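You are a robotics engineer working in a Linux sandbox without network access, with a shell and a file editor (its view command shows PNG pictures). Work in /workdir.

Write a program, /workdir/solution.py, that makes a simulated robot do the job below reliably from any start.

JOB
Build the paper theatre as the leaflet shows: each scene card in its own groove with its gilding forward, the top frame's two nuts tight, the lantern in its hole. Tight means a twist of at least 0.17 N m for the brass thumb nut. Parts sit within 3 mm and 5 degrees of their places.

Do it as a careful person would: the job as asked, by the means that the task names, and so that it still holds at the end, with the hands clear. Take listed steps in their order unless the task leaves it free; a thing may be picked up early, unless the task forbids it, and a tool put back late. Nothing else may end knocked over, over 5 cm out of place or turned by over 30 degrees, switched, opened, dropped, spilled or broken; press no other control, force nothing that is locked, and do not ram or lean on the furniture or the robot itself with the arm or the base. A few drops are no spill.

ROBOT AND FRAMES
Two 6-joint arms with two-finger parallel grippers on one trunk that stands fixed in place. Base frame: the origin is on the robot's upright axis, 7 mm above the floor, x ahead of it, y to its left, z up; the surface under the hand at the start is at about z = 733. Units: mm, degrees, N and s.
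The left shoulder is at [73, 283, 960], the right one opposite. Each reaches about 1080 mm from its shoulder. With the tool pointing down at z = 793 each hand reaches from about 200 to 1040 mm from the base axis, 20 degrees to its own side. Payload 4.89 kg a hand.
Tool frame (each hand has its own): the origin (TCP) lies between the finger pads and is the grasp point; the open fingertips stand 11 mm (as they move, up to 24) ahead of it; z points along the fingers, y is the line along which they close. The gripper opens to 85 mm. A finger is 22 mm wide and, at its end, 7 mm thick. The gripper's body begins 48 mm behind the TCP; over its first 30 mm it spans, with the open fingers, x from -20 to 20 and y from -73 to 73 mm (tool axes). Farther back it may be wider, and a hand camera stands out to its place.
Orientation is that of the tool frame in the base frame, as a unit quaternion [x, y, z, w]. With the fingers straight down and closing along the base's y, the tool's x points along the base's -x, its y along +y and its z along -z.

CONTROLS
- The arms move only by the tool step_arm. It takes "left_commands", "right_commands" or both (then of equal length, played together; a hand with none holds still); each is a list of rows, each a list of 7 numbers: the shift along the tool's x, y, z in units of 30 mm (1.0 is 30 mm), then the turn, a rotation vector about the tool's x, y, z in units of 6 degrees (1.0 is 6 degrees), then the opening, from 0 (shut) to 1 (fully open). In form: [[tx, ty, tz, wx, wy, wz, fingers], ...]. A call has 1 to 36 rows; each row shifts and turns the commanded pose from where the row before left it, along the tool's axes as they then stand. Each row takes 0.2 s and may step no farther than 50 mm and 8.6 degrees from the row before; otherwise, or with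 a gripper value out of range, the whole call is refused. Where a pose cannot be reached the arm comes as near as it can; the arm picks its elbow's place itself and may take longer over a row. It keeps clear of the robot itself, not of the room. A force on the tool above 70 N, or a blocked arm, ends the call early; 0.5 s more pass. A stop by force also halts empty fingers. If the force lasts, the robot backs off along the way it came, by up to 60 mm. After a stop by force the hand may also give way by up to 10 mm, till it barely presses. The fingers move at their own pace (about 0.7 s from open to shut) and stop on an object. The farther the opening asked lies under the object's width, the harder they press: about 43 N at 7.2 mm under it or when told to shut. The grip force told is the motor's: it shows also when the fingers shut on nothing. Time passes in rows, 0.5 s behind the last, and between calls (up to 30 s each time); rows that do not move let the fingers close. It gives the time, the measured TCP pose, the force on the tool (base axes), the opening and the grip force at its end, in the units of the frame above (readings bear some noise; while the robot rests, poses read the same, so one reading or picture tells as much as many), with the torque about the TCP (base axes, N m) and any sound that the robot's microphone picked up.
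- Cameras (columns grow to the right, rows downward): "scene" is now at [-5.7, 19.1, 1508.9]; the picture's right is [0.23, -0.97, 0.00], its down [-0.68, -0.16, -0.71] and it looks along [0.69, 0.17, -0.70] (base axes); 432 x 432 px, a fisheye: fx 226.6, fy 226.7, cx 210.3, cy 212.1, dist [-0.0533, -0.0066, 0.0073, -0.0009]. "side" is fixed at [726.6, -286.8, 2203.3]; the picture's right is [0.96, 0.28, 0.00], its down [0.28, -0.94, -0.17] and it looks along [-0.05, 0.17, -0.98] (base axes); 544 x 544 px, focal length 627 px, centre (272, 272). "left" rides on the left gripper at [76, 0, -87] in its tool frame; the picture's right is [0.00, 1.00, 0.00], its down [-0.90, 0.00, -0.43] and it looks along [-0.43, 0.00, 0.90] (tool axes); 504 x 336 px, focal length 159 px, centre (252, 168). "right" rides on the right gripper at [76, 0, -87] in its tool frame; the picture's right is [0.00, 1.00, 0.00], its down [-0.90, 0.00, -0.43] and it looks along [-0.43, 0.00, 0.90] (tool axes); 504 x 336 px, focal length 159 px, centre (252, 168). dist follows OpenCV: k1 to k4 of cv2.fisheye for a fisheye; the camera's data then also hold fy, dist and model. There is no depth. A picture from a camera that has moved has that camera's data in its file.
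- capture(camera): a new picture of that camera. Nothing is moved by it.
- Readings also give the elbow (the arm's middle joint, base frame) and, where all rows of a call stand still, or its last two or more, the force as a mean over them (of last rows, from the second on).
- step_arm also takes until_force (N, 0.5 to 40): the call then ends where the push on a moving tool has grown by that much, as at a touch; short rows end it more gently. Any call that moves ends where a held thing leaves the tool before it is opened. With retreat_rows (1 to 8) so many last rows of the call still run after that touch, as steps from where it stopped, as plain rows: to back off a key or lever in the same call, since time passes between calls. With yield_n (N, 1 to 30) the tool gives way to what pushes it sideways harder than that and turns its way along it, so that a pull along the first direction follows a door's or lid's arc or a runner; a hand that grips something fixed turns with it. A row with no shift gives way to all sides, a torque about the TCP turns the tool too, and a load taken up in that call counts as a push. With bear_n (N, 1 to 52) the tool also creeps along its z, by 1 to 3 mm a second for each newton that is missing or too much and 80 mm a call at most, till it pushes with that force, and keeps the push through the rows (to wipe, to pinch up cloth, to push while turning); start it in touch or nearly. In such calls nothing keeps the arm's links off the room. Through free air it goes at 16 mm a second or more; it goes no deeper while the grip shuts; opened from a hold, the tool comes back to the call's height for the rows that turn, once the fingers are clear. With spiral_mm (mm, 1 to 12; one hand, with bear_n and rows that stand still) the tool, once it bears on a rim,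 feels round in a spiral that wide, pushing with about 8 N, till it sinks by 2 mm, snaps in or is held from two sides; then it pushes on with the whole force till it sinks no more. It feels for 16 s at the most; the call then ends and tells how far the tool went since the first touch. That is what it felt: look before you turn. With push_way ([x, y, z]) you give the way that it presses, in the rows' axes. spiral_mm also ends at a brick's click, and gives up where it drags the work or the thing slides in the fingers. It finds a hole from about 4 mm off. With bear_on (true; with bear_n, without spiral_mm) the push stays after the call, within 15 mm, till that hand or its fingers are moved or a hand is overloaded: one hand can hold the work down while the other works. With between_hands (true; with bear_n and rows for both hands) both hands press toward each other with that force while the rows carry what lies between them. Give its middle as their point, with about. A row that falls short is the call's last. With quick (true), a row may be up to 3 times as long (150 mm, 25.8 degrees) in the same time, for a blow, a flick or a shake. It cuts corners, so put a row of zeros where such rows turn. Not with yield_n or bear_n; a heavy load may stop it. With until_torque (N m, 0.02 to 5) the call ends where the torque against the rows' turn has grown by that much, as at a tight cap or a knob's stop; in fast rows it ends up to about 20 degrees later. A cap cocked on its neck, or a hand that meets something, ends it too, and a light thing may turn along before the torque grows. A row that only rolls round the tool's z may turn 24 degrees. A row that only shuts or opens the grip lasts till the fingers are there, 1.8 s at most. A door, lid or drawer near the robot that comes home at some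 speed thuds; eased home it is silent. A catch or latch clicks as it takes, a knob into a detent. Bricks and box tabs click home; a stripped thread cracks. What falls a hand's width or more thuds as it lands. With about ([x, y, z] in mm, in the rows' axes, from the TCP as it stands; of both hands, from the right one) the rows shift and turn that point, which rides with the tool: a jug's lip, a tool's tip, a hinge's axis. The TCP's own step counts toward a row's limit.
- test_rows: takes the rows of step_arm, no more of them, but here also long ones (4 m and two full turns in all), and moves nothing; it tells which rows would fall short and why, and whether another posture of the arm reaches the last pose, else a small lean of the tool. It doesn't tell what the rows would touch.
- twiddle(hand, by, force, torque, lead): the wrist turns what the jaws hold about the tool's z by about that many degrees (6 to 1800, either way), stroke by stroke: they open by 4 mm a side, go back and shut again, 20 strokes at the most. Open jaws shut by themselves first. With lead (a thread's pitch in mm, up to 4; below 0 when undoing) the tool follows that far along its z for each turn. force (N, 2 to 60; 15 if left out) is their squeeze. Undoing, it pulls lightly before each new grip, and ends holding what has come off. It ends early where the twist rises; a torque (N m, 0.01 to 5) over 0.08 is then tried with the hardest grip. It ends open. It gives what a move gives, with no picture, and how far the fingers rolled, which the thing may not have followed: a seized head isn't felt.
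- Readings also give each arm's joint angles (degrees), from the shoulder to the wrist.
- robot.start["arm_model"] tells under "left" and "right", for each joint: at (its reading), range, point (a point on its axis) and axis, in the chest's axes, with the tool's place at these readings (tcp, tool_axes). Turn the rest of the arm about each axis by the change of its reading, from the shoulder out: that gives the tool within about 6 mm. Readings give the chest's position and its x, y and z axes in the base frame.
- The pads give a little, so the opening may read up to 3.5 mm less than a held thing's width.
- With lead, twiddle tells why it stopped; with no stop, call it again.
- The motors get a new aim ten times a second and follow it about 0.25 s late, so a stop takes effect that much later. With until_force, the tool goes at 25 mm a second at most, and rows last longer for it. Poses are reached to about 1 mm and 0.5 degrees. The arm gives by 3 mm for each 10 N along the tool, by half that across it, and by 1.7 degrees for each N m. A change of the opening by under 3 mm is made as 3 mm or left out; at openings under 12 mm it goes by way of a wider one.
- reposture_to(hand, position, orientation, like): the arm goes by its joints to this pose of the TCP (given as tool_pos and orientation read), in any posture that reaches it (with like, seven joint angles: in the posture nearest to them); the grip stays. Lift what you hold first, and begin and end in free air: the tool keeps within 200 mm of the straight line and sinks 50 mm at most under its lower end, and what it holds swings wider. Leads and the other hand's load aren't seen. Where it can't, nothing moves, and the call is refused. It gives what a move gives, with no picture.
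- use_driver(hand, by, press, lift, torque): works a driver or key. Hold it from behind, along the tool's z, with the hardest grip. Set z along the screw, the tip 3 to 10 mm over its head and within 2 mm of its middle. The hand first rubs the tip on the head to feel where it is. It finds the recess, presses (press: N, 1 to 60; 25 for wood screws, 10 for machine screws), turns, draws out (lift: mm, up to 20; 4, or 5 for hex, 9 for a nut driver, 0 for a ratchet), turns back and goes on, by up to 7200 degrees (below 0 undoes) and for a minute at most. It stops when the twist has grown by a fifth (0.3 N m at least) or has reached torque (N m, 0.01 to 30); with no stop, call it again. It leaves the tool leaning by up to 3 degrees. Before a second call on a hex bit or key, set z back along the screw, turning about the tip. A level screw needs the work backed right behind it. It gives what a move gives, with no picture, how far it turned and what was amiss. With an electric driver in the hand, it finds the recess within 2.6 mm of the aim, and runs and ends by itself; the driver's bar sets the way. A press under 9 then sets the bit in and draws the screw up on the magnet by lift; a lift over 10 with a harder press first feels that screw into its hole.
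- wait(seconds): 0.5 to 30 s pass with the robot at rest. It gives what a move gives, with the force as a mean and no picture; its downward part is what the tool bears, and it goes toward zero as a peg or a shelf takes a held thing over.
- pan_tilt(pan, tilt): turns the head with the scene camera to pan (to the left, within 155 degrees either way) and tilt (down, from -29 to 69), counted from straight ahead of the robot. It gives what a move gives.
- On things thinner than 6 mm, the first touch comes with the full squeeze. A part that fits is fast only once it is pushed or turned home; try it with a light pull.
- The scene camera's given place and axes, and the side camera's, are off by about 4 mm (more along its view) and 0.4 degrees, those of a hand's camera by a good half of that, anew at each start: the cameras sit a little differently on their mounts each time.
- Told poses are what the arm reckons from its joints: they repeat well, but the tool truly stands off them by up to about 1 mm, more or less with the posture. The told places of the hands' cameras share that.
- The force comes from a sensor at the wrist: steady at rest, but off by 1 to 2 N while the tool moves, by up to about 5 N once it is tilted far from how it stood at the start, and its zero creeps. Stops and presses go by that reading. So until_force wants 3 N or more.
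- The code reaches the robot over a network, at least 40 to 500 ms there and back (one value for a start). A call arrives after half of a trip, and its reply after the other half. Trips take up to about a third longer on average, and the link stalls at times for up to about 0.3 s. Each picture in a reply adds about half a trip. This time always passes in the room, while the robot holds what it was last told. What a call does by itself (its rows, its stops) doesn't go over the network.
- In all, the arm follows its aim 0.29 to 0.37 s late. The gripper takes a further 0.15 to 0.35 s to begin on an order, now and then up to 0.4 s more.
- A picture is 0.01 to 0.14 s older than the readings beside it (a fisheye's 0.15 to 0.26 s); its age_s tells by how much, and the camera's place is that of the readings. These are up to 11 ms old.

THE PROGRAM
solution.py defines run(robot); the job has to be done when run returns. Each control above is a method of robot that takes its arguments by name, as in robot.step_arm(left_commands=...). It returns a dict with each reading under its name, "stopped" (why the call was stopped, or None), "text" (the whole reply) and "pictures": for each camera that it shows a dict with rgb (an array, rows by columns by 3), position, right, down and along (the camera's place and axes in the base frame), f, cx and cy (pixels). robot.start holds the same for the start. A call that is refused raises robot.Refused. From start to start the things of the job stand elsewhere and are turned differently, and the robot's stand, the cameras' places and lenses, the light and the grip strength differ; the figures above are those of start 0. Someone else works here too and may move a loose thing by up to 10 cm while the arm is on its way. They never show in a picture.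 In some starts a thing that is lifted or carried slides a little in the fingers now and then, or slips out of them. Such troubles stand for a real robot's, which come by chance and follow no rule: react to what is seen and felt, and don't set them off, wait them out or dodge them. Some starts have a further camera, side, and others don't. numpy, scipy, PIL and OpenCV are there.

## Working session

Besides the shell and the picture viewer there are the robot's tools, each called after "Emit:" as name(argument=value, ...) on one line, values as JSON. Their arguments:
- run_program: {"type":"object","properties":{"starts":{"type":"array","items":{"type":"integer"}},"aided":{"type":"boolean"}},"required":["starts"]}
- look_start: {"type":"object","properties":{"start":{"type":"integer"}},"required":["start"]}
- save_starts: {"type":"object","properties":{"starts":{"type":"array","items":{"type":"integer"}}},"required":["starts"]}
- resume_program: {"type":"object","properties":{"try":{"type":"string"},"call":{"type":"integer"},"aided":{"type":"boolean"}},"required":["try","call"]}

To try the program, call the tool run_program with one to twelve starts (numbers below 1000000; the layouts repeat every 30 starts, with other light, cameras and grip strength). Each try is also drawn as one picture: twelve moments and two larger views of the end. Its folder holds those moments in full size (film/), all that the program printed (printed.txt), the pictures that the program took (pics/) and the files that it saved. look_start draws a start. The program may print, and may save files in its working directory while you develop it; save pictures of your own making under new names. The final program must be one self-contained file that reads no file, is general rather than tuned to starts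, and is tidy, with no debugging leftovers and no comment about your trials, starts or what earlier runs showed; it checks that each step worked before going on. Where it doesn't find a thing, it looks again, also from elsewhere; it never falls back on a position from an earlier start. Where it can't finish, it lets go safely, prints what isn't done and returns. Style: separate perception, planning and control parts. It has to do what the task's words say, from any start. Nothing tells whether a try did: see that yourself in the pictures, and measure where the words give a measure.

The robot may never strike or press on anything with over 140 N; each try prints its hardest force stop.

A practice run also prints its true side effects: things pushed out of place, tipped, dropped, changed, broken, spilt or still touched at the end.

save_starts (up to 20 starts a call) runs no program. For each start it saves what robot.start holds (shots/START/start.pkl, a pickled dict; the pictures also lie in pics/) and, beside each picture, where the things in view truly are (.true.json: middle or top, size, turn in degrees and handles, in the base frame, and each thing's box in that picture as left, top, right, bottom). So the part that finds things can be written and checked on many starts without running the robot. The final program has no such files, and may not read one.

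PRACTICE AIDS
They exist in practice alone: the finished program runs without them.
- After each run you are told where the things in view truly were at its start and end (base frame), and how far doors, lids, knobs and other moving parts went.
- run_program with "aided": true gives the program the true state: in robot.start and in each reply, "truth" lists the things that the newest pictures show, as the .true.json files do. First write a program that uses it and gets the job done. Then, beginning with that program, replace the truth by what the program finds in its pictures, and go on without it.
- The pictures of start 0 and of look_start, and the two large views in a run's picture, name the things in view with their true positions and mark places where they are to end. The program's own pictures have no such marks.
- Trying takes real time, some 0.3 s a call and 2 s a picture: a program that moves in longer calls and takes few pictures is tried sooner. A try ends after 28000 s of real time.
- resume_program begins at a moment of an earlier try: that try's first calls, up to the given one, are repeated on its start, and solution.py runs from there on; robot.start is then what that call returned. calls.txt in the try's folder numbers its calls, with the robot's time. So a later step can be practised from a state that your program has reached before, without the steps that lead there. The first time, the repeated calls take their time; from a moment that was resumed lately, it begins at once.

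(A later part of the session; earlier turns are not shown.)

```bash
cd /workdir && ls && wc -l src/*.py && awk 'length>110 {print FILENAME": "FNR": "$0}' src/*.py
```

```text
ba1.py
ba2.py
build.sh
cl.sh
dev.py
dump.py
exp
kin0.py
leafrect.py
lg.sh
lib0.py
meas.py
mkres.py
off.py
pics
py
reach.py
runs
sheet.py
shots
sm.py
solution.py
src
start0
sub.py
t1.py
t2.py
t3.py
t4.py
t5.py
t6.py
t7.py
t8.py
tmp
tr.py
up.py
vis0.py
    6 src/00_about.py
  135 src/10_geometry.py
  273 src/20_kit.py
  638 src/30_vision.py
  308 src/40_planning.py
  154 src/50_control.py
  462 src/60_job.py
 1976 total
src/20_kit.py: 192:                  flanks(eye, (-19, 5), (-9, 6.6), 2), flanks(eye, (-47, LANTERN_POST), (-25, LANTERN_POST), 2.7)]
src/20_kit.py: 195:         return np.vstack([*edges, near_rim(eye, -58, LANTERN_RADIUS, 20), near_rim(eye, -LANTERN_HEIGHT, 3, 20),
src/30_vision.py: 616:             return view.tool @ shift(aside, 0, sunk) @ pivot @ nudge(values) @ turn(y=swung) @ inv(pivot) @ held
src/40_planning.py: 100:         grips += [Grip(2 * LANTERN_POST, 16, 20, 51.5, 40, [(x, 0, yaw)], (sense * lean,), slides, tolerance=4)
src/40_planning.py: 161:         supports = [*moved(scene.theatre.boxes, scene.plinth), *scene.fixtures, slab(-50, -2).moved(scene.table)]
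src/40_planning.py: 198:     ends = replace(post, width=LANTERN_HEIGHT, opening=77, release=77, depth=44.5, leans=(90,), rolls=(90, -90))
src/40_planning.py: 257:     slack, arm, pose = max(((min(arm.kinematics.slack(pose), arm.kinematics.slack(raised(pose, 40))), arm, pose)
src/60_job.py: 383:         right, left = sorted((apply(wall, (-1, -x * np.sign(wall[1, 3]), 0)) for wall in walls), key=lambda end: end[1])
```

```bash
cd /workdir && cat build.sh && grep -n "CARD_THICKNESS\|shifting_lantern" src/*.py && cat src/00_about.py src/60_job.py
```

```text
#!/bin/bash
# build.sh [final | extra files...]
cd /workdir
if [ "$1" = final ]; then cat src/*.py > solution.py; else cat src/*.py "$@" dev.py > solution.py; fi
python3 -c "import ast;ast.parse(open('solution.py').read())"
src/20_kit.py:13:CARD_WIDTH, CARD_HEIGHT, CARD_THICKNESS = 134.0, 86.0, 3.0
src/40_planning.py:193:def shifting_lantern(lantern, spots):
src/40_planning.py:219:    if shifting := {Nut: shifting_nut, Lantern: shifting_lantern}.get(thing.shape):
"""Builds the paper theatre in the leaflet's order: the two grooved walls, the seven scene cards
from the back to the front, the top frame, its two thumb nuts and the lantern.

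The hand cameras find every part, and measure it again in the hand, by fitting its edges to the
pictures. Parts go in under a light force and are checked in their seats by sight or by touch.
"""
# ======================================================================================
# The job
# ======================================================================================

LOOKOUTS = [(x, y) for x in (-60, 130) for y in (0, 240, -240, 460, -460)]
FARTHEST_LOOK = 200.0  # behind this, the hand would come near the leaflet
# Shifts of the aim, try by try, for a part that does not go in.
NUDGES = ((0, 0), (0, 0), (0.7, 0), (-0.7, 0), (0, 1), (0, -1), (0, 2.2), (0, -2.2))
PEG_NUDGES = ((0, 0), (0, 0), (1.6, 0), (-1.6, 0), (0, 1.5), (0, -1.5), (3, 0), (-3, 0))


class Job:
    def __init__(self, robot):
        readings = dict(robot.start)
        self.arms = [Arm(robot, readings, side) for side in ("right", "left")]
        self.scene = None

    # ---- getting about ----

    def park(self, arm):
        spot_aside = shift(430, arm.sign * 520, self.scene.plinth[2, 3] + 300) @ pointing_down()
        if gap_between(arm.pose, spot_aside)[0] > 20:
            arm.move(*route(self.scene, arm.pose, spot_aside, arm.load))

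    def other(self, arm):
        return self.arms[arm is self.arms[0]]

    def travel(self, arm, goal):
        """Take one hand to a pose, with the other out of its way. The lantern, which would
        roll far, is carried low."""
        self.park(self.other(arm))
        arm.move(*route(self.scene, arm.pose, goal, arm.load, low=arm.carries(Lantern)))

    def look_from(self, arm, x, y, z, lean=0.0):
        """A picture with the TCP as near to this place over the plinth as the arm reaches."""
        self.travel(arm, within_reach(arm, self.scene.plinth @ shift(x, y, z) @ pointing_down(0, lean)))
        return arm.look()

    def arm_for(self, x, y, z, rather):
        """The arm that reaches this place over the plinth; if both or neither do, the one given."""
        place = self.scene.plinth @ shift(x, y, z) @ pointing_down()
        return max((rather, *self.arms), key=lambda arm: arm.kinematics.slack(place) > 10)

    def withdraw(self):
        """Put back what is still held and take both hands out of the way."""
        for arm in self.arms:
            if arm.hold:
                self.set_down(arm)
            elif arm.asked_opening < GRIPS[Card].release:
                arm.grip(GRIPS[Card].release)
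        for arm in self.arms:
            self.park(arm)

    # ---- finding things ----

    def find_plinth(self):
        table = shift(z=735)
        for lookout in (None, (650, -60), (500, 200), (500, -300)):
            for arm in self.arms:
                home = arm.pose
                if lookout:
                    arm.move(shift(*lookout, 1080) @ pointing_down())
                view = arm.look()
                arm.mount = view.mount = calibrate_mount([view])
                arm.move(home)
                for fit in spot([view], UPRIGHT[Plinth], table):
                    return level(fit.pose)
        raise Trouble("the plinth was not found")

    def survey(self):
        for arm in self.arms:
            arm.grip(FULL_OPENING)
        scene = self.scene = Scene(self.find_plinth())
        for arm in self.arms:
            views = [self.look_from(arm, x, arm.sign * y, z)
                     for x, y, z in ((20, 60, 190), (-100, 235, 150), (-20, 235, 155), (50, 235, 150))]
            arm.mount = calibrate_mount(views)
            for view in views:
                view.mount = arm.mount
            arm.roll, plinth = calibrate_roll(views, scene.plinth)
            for view in views:
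                view.tool = view.tool @ turn(z=arm.roll)
            arm.grey = colour_at(views, apply(plinth, line((-40, 0, 0), (60, 0, 0), 8)[:, :3]))
            for view in views:
                view.grey = arm.grey
            scene.plinth = level(plinth)
            scene.note(views, Wall)
            scene.note(views, Card, rows=[wall.pose[:3, 3] for wall in scene.known("wall")
                                          if (inv(plinth) @ wall.pose)[1, 3] * arm.sign > 0])
            if not scene.known("leaflet"):
                scene.note([self.look_from(arm, 0, arm.sign * 40, 190, 25)], Leaflet)
            for shape in (Frame, Lantern, Nut):
                scene.note(views, shape)
        scene.note_slots()

    def locate(self, kind, near):
        """The loose thing of a kind that is nearest to a pose. If that is in doubt or unknown,
        looks where it was last or is glimpsed, and then all round."""
        scene, visited = self.scene, []
        hints = scene.known(kind, near)
        if hints and hints[0].merit > GLIMPSED:
            return hints[0]
        last = hints[0].pose if hints else near
        lookouts = sorted(LOOKOUTS, key=lambda place: gap_between(scene.plinth @ shift(*place), last)[0])
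        for _ in range(len(LOOKOUTS) + 4):
            places = [apply(inv(scene.plinth), hint.middle)[:2] for hint in hints] + lookouts
            places = [place for place in places if all(norm(place - seen) > 40 for seen in visited)]
            if not places:
                break
            visited.append(np.array(places[0]))
            views = self.look_round(*places[0])
            scene.note(views, SHAPES[kind])
            scene.note_fallen(views, kind, last)
            hints = scene.known(kind, near)
            for thing in hints:
                if thing.fallen and norm(apply(inv(scene.plinth), thing.middle)[:2] - visited[-1]) > 90:
                    thing.merit = GLIMPSED
                if thing.merit > GLIMPSED:
                    scene.note_slots()
                    return thing
        raise Trouble("the part was not found")

    def look_round(self, x, y):
        """Pictures of a place of the plinth's frame from three sides."""
        arm = self.arm_for(x + 60, y, 190, rather=self.arms[int(y > 0)])
        arm.grip(FULL_OPENING)
        return [self.look_from(arm, min(x + dx, FARTHEST_LOOK), y + dy, z)
                for dx, dy, z in ((-20, 0, 190), (20, 45, 160), (75, -45, 150))]

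    # ---- picking up and setting down ----

    @staticmethod
    def close_on(thing, plan, goal):
        """Close the fingers on a thing at a pose of the tool; False if they did not get it."""
        arm, grip, opening = plan.arm, plan.grip, plan.arm.asked_opening
        near = stand_off(thing, goal, min(grip.depth + 8, 38, gap_between(arm.pose, goal)[0]))
        way = unit((goal - near)[:3, 3])
        arm.move(near)
        arm.settle(near, 0.6)
        if not arm.lower(goal[2, 3], 5, 2.5, way) or arm.pose[2, 3] < goal[2, 3] + 3.5:
            arm.grip(0)
            if grip.fits(arm.opening):
                off = six_of(inv(arm.pose) @ goal)
                picked = shift(off[0], 0, off[2]) @ inv(plan.grasp)
                arm.hold = Hold(thing, grip, picked, picked)
                return True
            arm.grip(opening)
        arm.move(near, raised(near, 20))
        return False

    def take(self, thing, plan, goal):
        """Grip a thing and lift it; False if that failed."""
        if self.close_on(thing, plan, goal):
            plan.arm.move(raised(plan.arm.pose, plan.grip.lift), stride=6)
        return plan.arm.hold is not None

    def pick(self, thing, plan):
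        """Look at a loose thing from close by and take it; False if that failed."""
        arm, scene = plan.arm, self.scene
        arm.grip(plan.grip.opening)
        with suppress(FellShort):
            self.travel(arm, stand_off(thing, thing.stance @ plan.grasp))
        there = arm.near(stand_off(thing, thing.stance @ plan.grasp)) and (
            scene.confirm(arm.look(), thing) or thing.shape is Card)
        scene.loose.remove(thing)
        if not there or not self.take(thing, plan, thing.stance @ plan.grasp):
            scene.misses.append((arm.side, thing.stance @ plan.grasp))
            return False
        if thing.shape in (Frame, Nut) and not self.check_hold(arm, arm.look()):
            self.set_down(arm)  # it was shifted after the look
        return arm.hold is not None

    @staticmethod
    def check_hold(arm, view):
        """See how the held part lies in the fingers now; False if it is not seen there."""
        hold = arm.hold
        if not hold.grip.fits(arm.opening):
            raise Slipped(f"the part slipped out of the {arm.side} hand")
        measured = measure_in_hand(view, hold.thing.shape, hold.picked, hold.grip.slides)
        if measured is not None:
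            hold.measured = measured
        return measured is not None

    @staticmethod
    def let_go(arm, away=(0, 0, 30)):
        arm.grip(arm.hold.grip.release)
        arm.hold = None
        arm.move(shift(*away) @ arm.pose, stride=8)

    def set_down(self, arm, place=None):
        """Set the held thing down, by default where it came from."""
        hold = arm.hold
        hold.thing.pose = place = self.scene.resting_place(hold.thing) if place is None else place
        self.travel(arm, raised(place @ inv(hold.measured), 45))
        self.check_hold(arm, arm.look())
        for dx in (0, 0.8, -0.8, 1.6, -1.6, 2.4, -2.4):  # feeling for the rack's slot
            goal = place @ shift(dx) @ inv(hold.measured)
            arm.settle(raised(goal, arm.pose[2, 3] + 5 - goal[2, 3]))
            arm.sink(goal[2, 3] - 3)
            if arm.pose[2, 3] < goal[2, 3] + 8:
                break
        self.let_go(arm)

    def hand_over(self, first, second):
        """Hold a part that was picked up lying upright, and take it by its top with the other
        hand; False if that failed and it was laid down again."""
        giver, taker, thing = first.arm, second.arm, first.arm.hold.thing
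        self.travel(giver, self.scene.plinth @ first.seat @ first.grasp)
        view = giver.look()
        self.check_hold(giver, view)
        upright = Thing(thing.kind, giver.pose @ giver.hold.measured)
        taker.grip(second.grip.opening)
        taker.move(*route(self.scene, taker.pose, stand_off(upright, upright.pose @ second.grasp), []))
        guesses = [giver.pose @ giver.hold.picked, upright.pose]
        upright.pose = measure_between_hands([view, taker.look()], thing.shape, guesses)
        if not self.close_on(upright, second, upright.pose @ second.grasp):
            self.set_down(giver, thing.pose)
            return False
        taker.hold.thing, thing.fallen = thing, ()
        self.let_go(giver, -60 * giver.pose[:3, 2])
        return True

    def draw_upright(self, wall, leaning, plan):
        """Hook a finger over the top of a wall in a leaning pose, draw it upright between the
        fingers and take it; False if that failed."""
        arm, path = plan.arm, hooking_path(leaning, plan)
        self.scene.loose.remove(wall)
        arm.grip(plan.grip.opening)
        self.travel(arm, raised(path[0], 20))
        if any(arm.creep(pose, 8) for pose in path):
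            arm.move(raised(arm.pose, 40), stride=6)
            return False
        return self.take(wall, plan, wall.pose @ plan.grasp)

    def fetch(self, thing, seats):
        """Get a thing into a hand that can put it in one of seats(grasp), and tell that hand's
        plan; None if the thing has to be looked for again."""
        scene = self.scene
        if plan := plan_transfer(self.arms, scene, thing, seating_grips(thing), seats):
            if thing.shape is Frame:  # in the hand, it will hide the theatre
                self.travel(plan.arm, raised(scene.plinth @ plan.seat @ plan.grasp, 45))
                scene.update_plinth(plan.arm.look())
            return plan if self.pick(thing, plan) else None
        if thing.shape is Wall and 5 < tilt_of(thing.stance) < 45:
            leaning, foot = thing.pose, level(thing.pose @ shift(z=-WALL_HEIGHT))
            thing.pose, thing.fallen = raised(foot, WALL_HEIGHT + 4), ()
            if plan := plan_transfer(self.arms, scene, thing, seating_grips(thing), seats):
                return plan if self.draw_upright(thing, leaning, plan) else None
        elif plans := plan_hand_over(self.arms, scene, thing, seats):
            return plans[1] if self.pick(thing, plans[0]) and self.hand_over(*plans) else None
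        elif plan := plan_shifting(self.arms, scene, thing):
            if self.pick(thing, plan):
                self.set_down(plan.arm, scene.plinth @ plan.seat)
            return None
        raise Trouble("the part cannot be reached")

    # ---- putting in ----

    def line_up(self, arm, seat, entry, aside):
        """Bring the held part over its seat, a little above where it enters, and tell the tool's
        pose that seats it. The first look is from aside, where the part hides less of the theatre."""
        scene, hold = self.scene, arm.hold

        def above(pose):
            return raised(pose, 30) if arm.carries(Lantern) else cruising(pose, scene.plinth, arm.load)

        self.travel(arm, above(scene.plinth @ shift(y=aside) @ seat @ inv(hold.measured)))
        view = arm.look()
        self.check_hold(arm, view)
        scene.update_plinth(view, moved(arm.load, view.tool))
        goal = scene.plinth @ seat @ inv(hold.measured)
        arm.move(above(goal), raised(goal, entry + 13), stride=15)
        view = arm.look()
        if hold.thing.shape not in (Wall, Card):  # their edges now mingle with the theatre's
            self.check_hold(arm, view)
        scene.update_plinth(view, moved(arm.load, view.tool))
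        return scene.plinth @ seat @ inv(hold.measured)

    def insert(self, arm, seat, entry, aside):
        """Lower the held part into its seat, which it enters so far above; False if it won't go."""
        shape = arm.hold.thing.shape
        for attempt, (dx, dy) in enumerate(PEG_NUDGES if shape is Lantern else NUDGES):
            goal = self.line_up(arm, seat, entry, aside)
            goal = shift(*self.scene.plinth[:3, :3] @ (dx, dy, 0)) @ goal
            as_picked = (self.scene.plinth @ seat @ inv(arm.hold.picked))[2, 3]
            goal[2, 3] = seated = max(goal[2, 3], as_picked)
            arm.settle(raised(goal, entry + 8))
            if arm.sink(seated + max(entry - 7, 2)):
                if attempt == 0 or shape is not Nut:
                    continue
                arm.bear(8, spiral_mm=4)
                if norm((arm.pose - goal)[:2, 3]) > 3.5:  # the nut has tipped over, not sunk in
                    continue
            if not arm.sink(seated + 9, 6, 4.0):
                arm.sink(as_picked + arm.hold.grip.short)
            if arm.pose[2, 3] < seated + (12 if shape in (Card, Frame) else 3.5):
                return True
        return False

    def feel_top(self, arm, place, wiggle=False):
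        """Press lightly with shut fingers at a place of the plinth's frame, and tell how far above
        it they meet something. With wiggle, they work down what has caught on the way."""
        top = apply(self.scene.plinth @ place, (0, 0, tip_reach(0)))
        touch = shift(*top) @ pointing_down(heading(arm.pose))
        arm.grip(0)
        if arm.opening > 1.5:
            raise Trouble("the part sticks up out of its place")
        self.travel(arm, raised(touch, 26))
        for _ in range(4):
            arm.lower(top[2] - 3.5, 3)
            height = arm.pose[2, 3] - top[2]
            if height < 1.5:
                break
            if wiggle:
                arm.bear(8, spiral_mm=4)
                arm.move(raised(arm.pose, 6), raised(touch, height + 6), stride=15)
        arm.move(raised(touch, 30), stride=15)
        return height

    def check_seated(self, arm, kind, seat):
        """The pose in which a part stands in the theatre; None if it is not in its seat."""
        if SHAPES[kind] is Card:
            return seat if abs(self.feel_top(arm, seat)) < 2.5 else None
        if SHAPES[kind] is Frame:  # its holes may catch on the studs
            for y in (66, -66, 66):
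                arm = self.arm_for(STAGE_X, y, FRAME_TOP + 55, rather=arm)
                if abs(self.feel_top(arm, shift(STAGE_X, y, FRAME_TOP), wiggle=True)) > 2.5:
                    return None
        x, y = seat[:2, 3]
        for dx, dy, z in ((30, -0.4 * y, 160), (0, 0, 190), (-30, -0.7 * y, 160)):
            arm = self.arm_for(x + dx, y + dy, z, rather=arm)
            pose = self.scene.inspect(self.look_from(arm, x + dx, y + dy, z), kind, seat)
            if pose is not None and (np.abs(pose[:3, 3] - seat[:3, 3]) < (2, 2, 3)).all():
                return shift(*pose[:2, 3], seat[2, 3]) @ turn(z=yaw_of(pose))
        return None

    def put_in(self, plan, entry, aside):
        """Seat the held part and let go of it; if it then sits wrong, take it again and start over.
        False if it was put back or has fallen."""
        arm, thing = plan.arm, plan.arm.hold.thing
        for _ in range(4):
            if not self.insert(arm, plan.seat, entry, aside):
                self.set_down(arm)
                return False
            released, thing.fallen = arm.pose, ()
            self.let_go(arm)
            pose = self.check_seated(arm, thing.kind, plan.seat)
            if pose is not None:
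                self.scene.built.append(Thing(thing.kind, pose))
                return True
            arm.grip(plan.grip.release)
            self.travel(arm, stand_off(thing, released))
            if not self.take(thing, plan, released):
                thing.pose = self.scene.plinth @ plan.seat
                return False
        raise Trouble("the part does not sit in its place")

    def fit(self, kind, seats, entry, aside):
        """Fetch a part and put it in one of seats(grasp), which it enters so far above.
        aside(plan) tells where to look from before."""
        scene = self.scene
        for _ in range(12):
            thing = self.locate(kind, scene.plinth @ seats(np.eye(4))[0])
            try:
                plan = self.fetch(thing, seats)
                if plan and self.put_in(plan, entry, aside(plan)):
                    return
            except Slipped:
                for arm in self.arms:
                    if arm.hold:
                        thing.pose[:2, 3] = (arm.pose @ arm.hold.measured)[:2, 3]
                        arm.hold = None
            scene.doubt(thing)
        raise Trouble("the part could not be put in")

    def fit_wall(self, side):
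        seat = shift(STAGE_X, side * WALL_Y, WALL_TOP) @ turn(z=90 * side)
        self.fit("wall", lambda grasp: [seat], WALL_HEIGHT - WALL_TOP, lambda plan: -25 * side)

    def fit_card(self, name):
        x = GROOVES[list(CARDS).index(name)]
        walls = [part.pose for part in self.scene.built if part.shape is Wall]
        right, left = sorted((apply(wall, (-1, -x * np.sign(wall[1, 3]), 0)) for wall in walls), key=lambda end: end[1])
        yaw = np.degrees(np.arctan2(right[0] - left[0], left[1] - right[1]))
        seat = shift(*(left + right)[:2] / 2, CARD_HEIGHT) @ turn(z=yaw)
        self.fit(name, lambda grasp: [seat], WALL_TOP, lambda plan: -25 * np.sign(plan.grasp[1, 0]))

    def fit_frame(self):
        seats = [shift(STAGE_X, 0, FRAME_TOP) @ turn(z=yaw) for yaw in (0, 180)]
        self.fit("frame", lambda grasp: seats, STUD_TOP - WALL_TOP, lambda plan: 0)

    def fit_nut(self, side):
        top = FRAME_TOP + THREAD_TURNS * THREAD_PITCH + NUT_HEIGHT
        self.fit("nut", facing_robot([shift(STAGE_X, side * STUD_Y, top)]),
                 STUD_TOP + NUT_HEIGHT - top, lambda plan: -25 * side)

    def fit_lantern(self):
        seat = shift(*LANTERN_HOLE, LANTERN_HEIGHT - LANTERN_PEG)
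        self.fit("lantern", facing_robot([seat]), LANTERN_PEG, lambda plan: -25)

    # ---- the nuts ----

    def screw(self, nut, turns, squeeze):
        """Screw a nut down by so many turns, or till it is tight; tells whether it is."""
        scene, lowest = self.scene, FRAME_TOP + NUT_HEIGHT
        arm, pose = plan_screwing(self.arms, scene.plinth @ nut.pose)
        arm.grip(GRIPS[Nut].opening)
        self.travel(arm, raised(pose, 35))
        scene.update_plinth(arm.look())
        pose = shift(*apply(scene.plinth, nut.pose[:3, 3])[:2] - pose[:2, 3], 0) @ pose
        arm.settle(raised(pose, 15), 0.6)
        wrist, offset, tight = arm.wrist, pose[2, 3] - nut.pose[2, 3], False
        for left in range(360 * turns, 0, -720):
            arm.move(pose_of(arm.pose[:3, :3], (*pose[:2, 3], offset + nut.pose[2, 3])), stride=6)
            rolled, twist = arm.twiddle(min(left, 720), TIGHT, squeeze)
            nut.pose[2, 3] = max(lowest, nut.pose[2, 3] - THREAD_PITCH * rolled / 360)
            if twist >= TIGHT:
                nut.pose[2, 3], tight = lowest, True
                arm.twiddle(90, TIGHTEST, HARD_SQUEEZE)
                break
        arm.move(raised(arm.pose, 30), stride=10)
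        arm.unwind(wrist)
        return tight

    def tighten_nuts(self):
        """The studs stand outside the walls, so that one nut alone would lever the frame up.
        Both are run down to a turn short, and then tightened in turn, twice over."""
        first, second = (part for part in self.scene.built if part.shape is Nut)
        for nut in (first, second):
            self.screw(nut, int(THREAD_TURNS) - 1, LIGHT_SQUEEZE)
        tight = {}
        for count, nut in enumerate((second, first) * 3, 1):
            tight[nut] = self.screw(nut, 5, HARD_SQUEEZE)
            if count >= 4 and all(tight.values()):
                return
        raise Trouble("a nut turns without getting tight")


def run(robot):
    job = Job(robot)
    steps = [("finding the parts", job.survey),
             ("the left wall", job.fit_wall, 1),
             ("the right wall", job.fit_wall, -1),
             *((f"the {name} card", job.fit_card, name) for name in CARDS),
             ("the top frame", job.fit_frame),
             ("the right nut", job.fit_nut, -1),
             ("the left nut", job.fit_nut, 1),
             ("tightening the nuts", job.tighten_nuts),
             ("the lantern", job.fit_lantern)]
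    for done, (title, step, *arguments) in enumerate(steps):
        try:
            step(*arguments)
        except (Trouble, robot.Refused) as trouble:
            print(f"Stopped at {title}: {trouble}.")
            print(f"Not done: {', '.join(title for title, *_ in steps[done:])}.")
            break
    else:
        print("The theatre is built.")
    try:
        job.withdraw()
    except (Trouble, robot.Refused) as trouble:
        print(f"The hands could not be cleared: {trouble}.")
```

```bash
cd /workdir && cat src/10_geometry.py src/20_kit.py
```

```text
import itertools
import re
from contextlib import suppress
from dataclasses import dataclass, field, replace
from functools import cache

import cv2
import numpy as np
from numpy.linalg import inv, norm
from scipy.optimize import differential_evolution, linear_sum_assignment
from scipy.spatial.transform import Rotation

# ======================================================================================
# Geometry. Poses are 4 x 4 matrices; lengths are in mm, angles in degrees.
# ======================================================================================


def unit(v):
    v = np.asarray(v, float)
    return v / np.maximum(norm(v, axis=-1, keepdims=True), 1e-9)


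def pose_of(rotation, position):
    pose = np.eye(4)
    pose[:3, :3], pose[:3, 3] = rotation, position
    return pose


def shift(x=0.0, y=0.0, z=0.0):
    return pose_of(np.eye(3), (x, y, z))


def turn(x=0.0, y=0.0, z=0.0):
    """The pose that turns by this rotation vector."""
    return pose_of(cv2.Rodrigues(np.radians([x, y, z]))[0], 0)


def nudge(six):
    """The pose for a shift (first three numbers) and a rotation vector (last three)."""
    return shift(*six[:3]) @ turn(*six[3:])


def six_of(pose):
    return np.r_[pose[:3, 3], Rotation.from_matrix(pose[:3, :3]).as_rotvec(degrees=True)]


def apply(pose, points):
    return np.asarray(points, float) @ pose[:3, :3].T + pose[:3, 3]


def yaw_of(pose):
    return np.degrees(np.arctan2(pose[1, 0], pose[0, 0]))


def tilt_of(pose):
    return np.degrees(np.arccos(np.clip(abs(pose[2, 2]), 0, 1)))


def level(pose):
    return shift(*pose[:3, 3]) @ turn(z=yaw_of(pose))


def raised(pose, by):
    return shift(z=by) @ pose


def gap_between(a, b):
    """Distance and angle between two poses."""
    six = six_of(inv(a) @ b)
    return norm(six[:3]), norm(six[3:])


def pointing_down(yaw=0.0, lean=0.0):
    """Tool axes with the fingers down. At yaw 0 the camera is on the -x side; lean swings
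    the fingers away from the camera's side."""
    return turn(z=yaw) @ turn(y=180.0 - lean)


@dataclass
class Box:
    pose: np.ndarray
    half: np.ndarray

    @staticmethod
    def spanning(x, y, z):
        spans = np.array([x, y, z], float)
        return Box(shift(*spans.mean(1)), np.abs(spans[:, 1] - spans[:, 0]) / 2)

    def moved(self, pose):
        return Box(pose @ self.pose, self.half)

    def grown(self, by):
        return Box(self.pose, self.half + by)

    def distance(self, points):
        """Signed distance of points from the surface."""
        out = np.abs(apply(inv(self.pose), points)) - self.half
        return norm(np.maximum(out, 0), axis=-1) + np.minimum(out.max(-1), 0)

    def hides(self, eye, points):
        """Which points lie behind the box as seen from the eye."""
        back = inv(self.pose)
        start = apply(back, eye)
        way = apply(back, points) - start
        way = np.where(np.abs(way) < 1e-9, 1e-9, way)
        a, b = (-self.half - start) / way, (self.half - start) / way
        enter, leave = np.minimum(a, b).max(-1), np.maximum(a, b).min(-1)
        return (enter < leave) & (leave > 0) & (enter < 1)

    def surface(self, spacing=8.0):
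        axes = [np.linspace(-h, h, int(2 * h / spacing) + 2) for h in self.half]
        grid = np.stack(np.meshgrid(*axes), -1).reshape(-1, 3)
        return apply(self.pose, grid[(np.abs(grid) >= self.half - 1e-6).any(1)])


def slab(low, high):
    return Box.spanning((-2000, 2000), (-2000, 2000), (low, high))


def moved(boxes, pose):
    return [box.moved(pose) for box in boxes]


class Trouble(Exception):
    """A step did not work out."""


class FellShort(Trouble):
    """A hand did not get where it should."""


class Slipped(Trouble):
    """What the hand carried has left it."""


# ======================================================================================
# The kit and the hand. Each part's origin is the middle of its top. The plinth's x axis
# points to the back of the stage, its y axis to the left.
# ======================================================================================

PLINTH_HEIGHT = 18.0
STAGE_X = 16.0  # the middle of the walls, the studs and the middle groove
STUD_Y, STUD_TOP, STUD_RADIUS = 88.0, 110.0, 2.55
LANTERN_HOLE = (-71.1, 42.1)
WALL_Y, WALL_HEIGHT, WALL_TOP = 69.2, 96.0, 88.0
GROOVE_PITCH, GROOVE_WIDTH = 16.0, 4.4
GROOVES = GROOVE_PITCH * np.arange(3, -4, -1)  # from the back to the front
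CARD_WIDTH, CARD_HEIGHT, CARD_THICKNESS = 134.0, 86.0, 3.0
FRAME_THICKNESS, FRAME_BAR = 9.0, 17.0
FRAME_TOP = WALL_TOP + FRAME_THICKNESS
NUT_HEIGHT, NUT_HEAD, NUT_RADIUS = 14.0, 9.0, 12.2
THREAD_PITCH, THREAD_TURNS = 1.0, 6.0  # from where a nut rests on its stud down to the frame
TIGHT = 0.18  # N m; the twist that a nut has to show, a little above the 0.17 that is asked for
TIGHTEST = 0.28  # N m; a tight nut is turned on up to this twist, or till the fingers slip
LANTERN_HEIGHT, LANTERN_PEG = 67.0, 7.0
LANTERN_RADIUS, LANTERN_POST = 7.5, 2.6  # the radii of its cap and foot, and of its post
RACK_HEIGHT = 20.0
RACK_FLOOR = 5.0  # walls, cards and the lantern stand this far above the table

# The leaflet's order, from the back groove to the front one. Each card's colour is given
# as the logarithm of its red, green and blue against those of the plinth.
CARDS = {"sky": (0.14, 0.3, 0.64), "hill": (0.57, 0.37, 0.68), "town": (0.1, 0.64, 0.62),
         "forest": (0.28, 0.55, 0.09), "fence": (0.97, 0.58, 0.09), "curtain": (0.84, 0.09, 0.02),
         "arch": (1.14, 1.09, 0.93)}
# The width of the bars beside a card's window, and how far under its top they stand free.
SIDE_BARS = {"hill": (11, 19), "town": (11, 19), "forest": (11, 19), "fence": (11, 19),
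             "curtain": (19, 52), "arch": (11, 48)}
GLASS, PEWTER = (1.08, 0.95, 0.43), (0.65, 0.66, 0.62)  # the lantern's colours


def line(a, b, spacing=4.0, trim=1.5, bright=0):
    """Edge samples from a to b: point, direction, and the brighter side as seen from above
    (1 left, -1 right, 0 either)."""
    a, b = np.asarray(a, float), np.asarray(b, float)
    length, way = norm(b - a), unit(b - a)
    count = max(1, int((length - 2 * trim) / spacing) + 1)
    at = np.linspace(trim, length - trim, count) if count > 1 else np.array([length / 2])
    return np.c_[a + at[:, None] * way, np.tile(way, (count, 1)), np.full(count, bright)]


def circle(x, y, z, radius, count=20, bright=0):
    """Edge samples round a level circle; bright is 1 if the inside is the brighter side."""
    a = np.linspace(0, 2 * np.pi, count, endpoint=False)
    c, s, zero = np.cos(a), np.sin(a), np.zeros(count)
    return np.c_[x + radius * c, y + radius * s, z + zero, -s, c, zero, bright + zero]


def flanks(eye, low, high, spacing, x=0.0, y=0.0):
    """The two outlines of an upright rod or cone whose ends are given as (z, radius)."""
    across = np.cross(unit([eye[0] - x, eye[1] - y, 0]), [0, 0, 1])
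    return np.vstack([line(*(side * radius * across + (x, y, z) for z, radius in (low, high)),
                           spacing, 0) for side in (1, -1)])


def near_rim(eye, z, radius, count, facing=0.6):
    """The part of a level circle that faces the eye, by this cosine at least."""
    rim = circle(0, 0, z, radius, count)
    return rim[unit(rim[:, :2]) @ unit(eye[:2]) > facing]


def rectangle(half_x, half_y, x=0.0, y=0.0):
    return [(x + half_x, y + half_y), (x - half_x, y + half_y),
            (x - half_x, y - half_y), (x + half_x, y - half_y)]


def prism(eye, corners, depth, spacing=4.0, trim=1.5, bright=0, foot=False, uprights=False):
    """Visible edges of an upright prism whose top (z = 0) has the material to the left of
    its corners. Top edges that a narrow side face would blur are left out."""
    corners = np.c_[corners, np.zeros(len(corners))]
    sides = list(zip(corners, np.roll(corners, -1, 0)))
    facing = [np.cross(unit(b - a), [0, 0, 1]) @ (eye - a) for a, b in sides]
    down, edges = np.array([0, 0, -depth]), [np.zeros((0, 7))]
    for i, (a, b) in enumerate(sides):
        width = facing[i] * depth / (eye[2] + depth) / max(eye[2], 1.0)
        if width < 0.002:
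            edges.append(line(a, b, spacing, trim, bright))
        elif width > 0.025 and not bright:
            edges.append(line(a, b, spacing, trim))
        if foot and facing[i] > 0:
            edges.append(line(a + down, b + down, spacing, trim))
        if uprights and (facing[i] > 0) != (facing[i - 1] > 0):
            edges.append(line(a, a + down, 2 * spacing, 4))
    return np.vstack(edges)


def disc(radius, span):
    """Boxes that together fill an upright cylinder, as an octagon."""
    box = Box.spanning((-0.92 * radius, 0.92 * radius), (-0.38 * radius, 0.38 * radius), span)
    return [box.moved(turn(z=yaw)) for yaw in range(0, 180, 45)]


class Plinth:
    boxes = [Box.spanning((-86, 86), (-100, 100), (-PLINTH_HEIGHT, 0))] + [
        Box.spanning((STAGE_X - 2, STAGE_X + 2), (y - 2, y + 2), (0, STUD_TOP))
        for y in (STUD_Y, -STUD_Y)]
    battens = [Box.spanning((-x, x), (-y, y), (-PLINTH_HEIGHT, -7)) for x, y in ((100, 60), (40, 114))]

    @staticmethod
    def edges(eye):
        edges = [prism(eye, rectangle(86, 100), PLINTH_HEIGHT, 6, 8, bright=-1),
                 circle(*LANTERN_HOLE, 0, 9.5, bright=1)]
        for side in (1, -1):
            slot = rectangle(62.7, 7.6, STAGE_X, side * WALL_Y)
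            edges += [line((*a, 0), (*b, 0), 6, 4, bright=-1)
                      for a, b in zip(slot, slot[1:] + slot[:1])]
            edges.append(flanks(eye, (8, STUD_RADIUS), (106, STUD_RADIUS), 5, STAGE_X, side * STUD_Y))
        return np.vstack(edges)


class Wall:
    """Its length lies along y; the grooves face -x."""
    boxes = [Box.spanning((-7, 7), (-62, 62), (-WALL_HEIGHT, 0))]
    solid = [Box.spanning((-1, 7), (-62, 62), (-WALL_HEIGHT, 0))] + [
        Box.spanning((-7, 0), (y - 5.8, y + 5.8), (-WALL_HEIGHT, 0))
        for y in GROOVE_PITCH * np.arange(-3.5, 4)]

    @staticmethod
    def edges(eye):
        edges = [prism(eye, rectangle(7, 62), WALL_HEIGHT, 3, 2, foot=True, uprights=True)]
        half = GROOVE_WIDTH / 2
        to_groove = np.abs(edges[0][:, 1, None] - GROOVES).min(1)
        edges[0] = edges[0][(edges[0][:, 0] > -6.9) | (to_groove > half + 1.5)]
        for y in GROOVES:
            edges.append(line((-1, y - half, 0), (-1, y + half, 0), 4, 1.5))
            for side in (half, -half):
                edges.append(line((-7, y + side, 0), (-1, y + side, 0), 1.5, 2))
                if eye[0] < -40:
                    edges.append(line((-7, y + side, -5), (-7, y + side, -65), 12, 0))
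        return np.vstack(edges)


class Card:
    """Its width lies along y; the gilding faces -x."""
    boxes = [Box.spanning((-1.5, 1.5), (-67, 67), (-CARD_HEIGHT, 0))]
    leeway = 1.0  # pixels; blur makes the thin top look wider

    @staticmethod
    def edges(eye):
        edges = prism(eye, rectangle(1.5, 67), CARD_HEIGHT, 3, 1.5, foot=True, uprights=True)
        corners = np.abs(edges[:, 3]) > 0.5  # seen edge-on, only these tell how the card hangs
        return np.repeat(edges, 1 + corners * np.where(edges[:, 2] < 0, 5, 1), 0)


class Frame:
    boxes = [Box.spanning(x, y, (-FRAME_THICKNESS, 0)) for x, y in (
        ((-66, -49), (-99, 99)), ((49, 66), (-99, 99)),
        ((-66, 66), (56, 99)), ((-66, 66), (-99, -56)))]

    @staticmethod
    def edges(eye):
        return np.vstack([prism(eye, rectangle(66, 99), FRAME_THICKNESS, 4, 5, bright=1),
                          prism(eye, rectangle(49, 56)[::-1], FRAME_THICKNESS, 4, 4, bright=1),
                          circle(0, STUD_Y, 0, 3.5, 10, -1), circle(0, -STUD_Y, 0, 3.5, 10, -1)])


class Nut:
    """A knurled head with a boss under it."""
    UPTURNED = shift(z=-NUT_HEIGHT) @ turn(y=180)
    boxes = [Box.spanning((-12.5, 12.5), (-12.5, 12.5), (-NUT_HEIGHT, 0))]
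    solid = [Box.spanning((-8, 8), (-8, 8), (-NUT_HEIGHT, -1.5))]
    leeway = 1.0

    @staticmethod
    def edges(eye):
        if eye[2] > -5:
            edges, far = [circle(0, 0, -1.2, NUT_RADIUS, 32), circle(0, 0, 0, 2.7, 10, -1)], -9.5
        else:
            edges, far = [circle(0, 0, -NUT_HEAD, NUT_RADIUS, 32), circle(0, 0, -NUT_HEIGHT, 7.8, 20),
                          circle(0, 0, -NUT_HEIGHT, 2.7, 10, 1)], -1.2
        if norm(eye[:2]) > 0.4 * abs(eye[2]):
            edges.append(near_rim(eye, far, NUT_RADIUS, 24))
        if norm(eye[:2]) > 2 * abs(eye[2]):
            edges.append(flanks(eye, (-8.5, NUT_RADIUS), (-1.5, NUT_RADIUS), 1))
        return np.vstack(edges)


class Lantern:
    """From the top: a pointed cap, the glass, the post, a round foot and the peg."""
    boxes = [Box.spanning((-7.5, 7.5), (-7.5, 7.5), (-LANTERN_HEIGHT, 0))]
    solid = [Box.spanning((-2.4, 2.4), (-2.4, 2.4), (-7, -2.5)), *disc(7.8, (-8.2, -7.2)),
             *disc(5.1, (-19.5, -7)), Box.spanning((-2, 2), (-2, 2), (-58, -19))]

    @staticmethod
    def edges(eye):
        cap, glass, foot = (-7.4, LANTERN_RADIUS), (-19.5, 4.9), (-60, LANTERN_RADIUS)
        edges = [*(near_rim(eye, *rim, 24) for rim in (cap, glass, foot)),
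                 flanks(eye, (-19, 5), (-9, 6.6), 2), flanks(eye, (-47, LANTERN_POST), (-25, LANTERN_POST), 2.7)]
        if norm(eye[:2]) < 1.3 * (eye[2] + LANTERN_HEIGHT):  # from above, the far rims show, too
            return np.vstack([*edges, *(near_rim(-eye, z, LANTERN_RADIUS, 20, -0.5) for z in (-7.4, -58.5))])
        return np.vstack([*edges, near_rim(eye, -58, LANTERN_RADIUS, 20), near_rim(eye, -LANTERN_HEIGHT, 3, 20),
                          flanks(eye, foot, (-58, LANTERN_RADIUS), 1), flanks(eye, (-66, 3), (-63, 3), 1.5)])


class Leaflet:
    """It leans back, towards +x; its origin is the middle of its lower edge."""
    SHEET = turn(y=-63) @ shift(148.5)
    boxes = [Box.spanning((-148.5, 148.5), (-210, 210), (-3, 0)).moved(SHEET)]

    @classmethod
    def edges(cls, eye):
        corners = apply(cls.SHEET, np.c_[rectangle(148.5, 210), np.zeros(4)])
        return np.vstack([line(a, b, 8, 5, 1) for a, b in zip(corners, np.roll(corners, -1, 0))])


SHAPES = {**dict.fromkeys(CARDS, Card), "wall": Wall, "leaflet": Leaflet, "frame": Frame,
          "lantern": Lantern, "nut": Nut}
KIT = [*SHAPES, "wall", "nut"]


class Group:
    """Several shapes that stand fixed against each other, as (shape, pose). Cards have play in
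    their grooves, so they only hide edges and add none."""

    def __init__(self, members):
        self.members = list(members)
        self.boxes = [box.moved(pose) for shape, pose in self.members for box in shape.boxes]
        self.solid = [box.moved(pose) for shape, pose in self.members
                      for box in getattr(shape, "solid", shape.boxes)]

    def edges(self, eye):
        edges = [(shape.edges(apply(inv(pose), eye)), pose)
                 for shape, pose in self.members if shape is not Card]
        return np.vstack([np.c_[apply(pose, own[:, :3]), own[:, 3:6] @ pose[:3, :3].T, own[:, 6]]
                          for own, pose in edges])


class OpenHand:
    """The outline of the open gripper as its own camera sees it, in the tool frame."""
    boxes = []
    LINES = (((10.8, 42.6, 7.6), (11.1, 47.4, 7.4), 2), ((7.8, 42.0, 9.2), (-6.2, 43.5, 12.7), 3),
             ((-11.5, 43.15, 4.8), (-11.7, 43.2, -22.45), 3),
             ((17.87, 30.4, -48.03), (17.54, 21.47, -58.45), 1.4),
             ((10.98, 8.69, -48.87), (10.87, 14.66, -48.81), 1.4),
             ((11.35, 2.02, -50.64), (11.37, 6.75, -49.37), 1.4),
             ((12.46, 73.24, -41.81), (11.72, 71.06, -64.92), 1.7),
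             ((18.61, 37.87, -56.92), (18.57, 29.25, -67.08), 1.8),
             ((7.76, 55.0, 1.6), (7.42, 55.53, -20.1), 4))
    BRIGHT = (1, -1, -1, -1, 1, 1, 1, 1, 1)

    @classmethod
    def edges(cls, eye):
        half = np.vstack([line(a, b, spacing, 0, bright)
                          for (a, b, spacing), bright in zip(cls.LINES, cls.BRIGHT)])
        return np.vstack([half, half * [1, -1, 1, 1, -1, 1, -1]])


def tip_reach(opening):
    """How far the fingertips stand ahead of the TCP; the fingers swing on parallel links."""
    return np.sqrt(57.15 ** 2 - (opening / 2 - 5.5) ** 2) - 32.5


def finger_boxes(opening):
    """The gripper's moving parts and palm in the tool frame."""
    tip, y = tip_reach(opening), opening / 2
    boxes = [Box.spanning((-20, 20), (-38, 38), (-90, -48))]
    for s in (1, -1):
        boxes += [Box.spanning((-11, 11), (s * y, s * (y + 7)), (tip - 38, tip)),
                  Box.spanning((-8, 8), (s * y, s * (y + 14)), (tip - 38, tip - 6)),
                  Box.spanning((-20, 20), (s * min(y + 1, 20), s * (y + 33)), (-60, tip - 38)),
                  Box.spanning((-14, 14), (0, s * min(y + 50, 74)), (-90, tip - 58))]
    return boxes


CAMERA_MOUNT = shift(75.5, 0, -87) @ turn(y=-25.5) @ turn(z=90)
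WRIST_BOXES = [Box.spanning((-38, 38), (-38, 38), (-250, -78)),
               Box.spanning((30, 98), (-25, 25), (-120, -76))]
```

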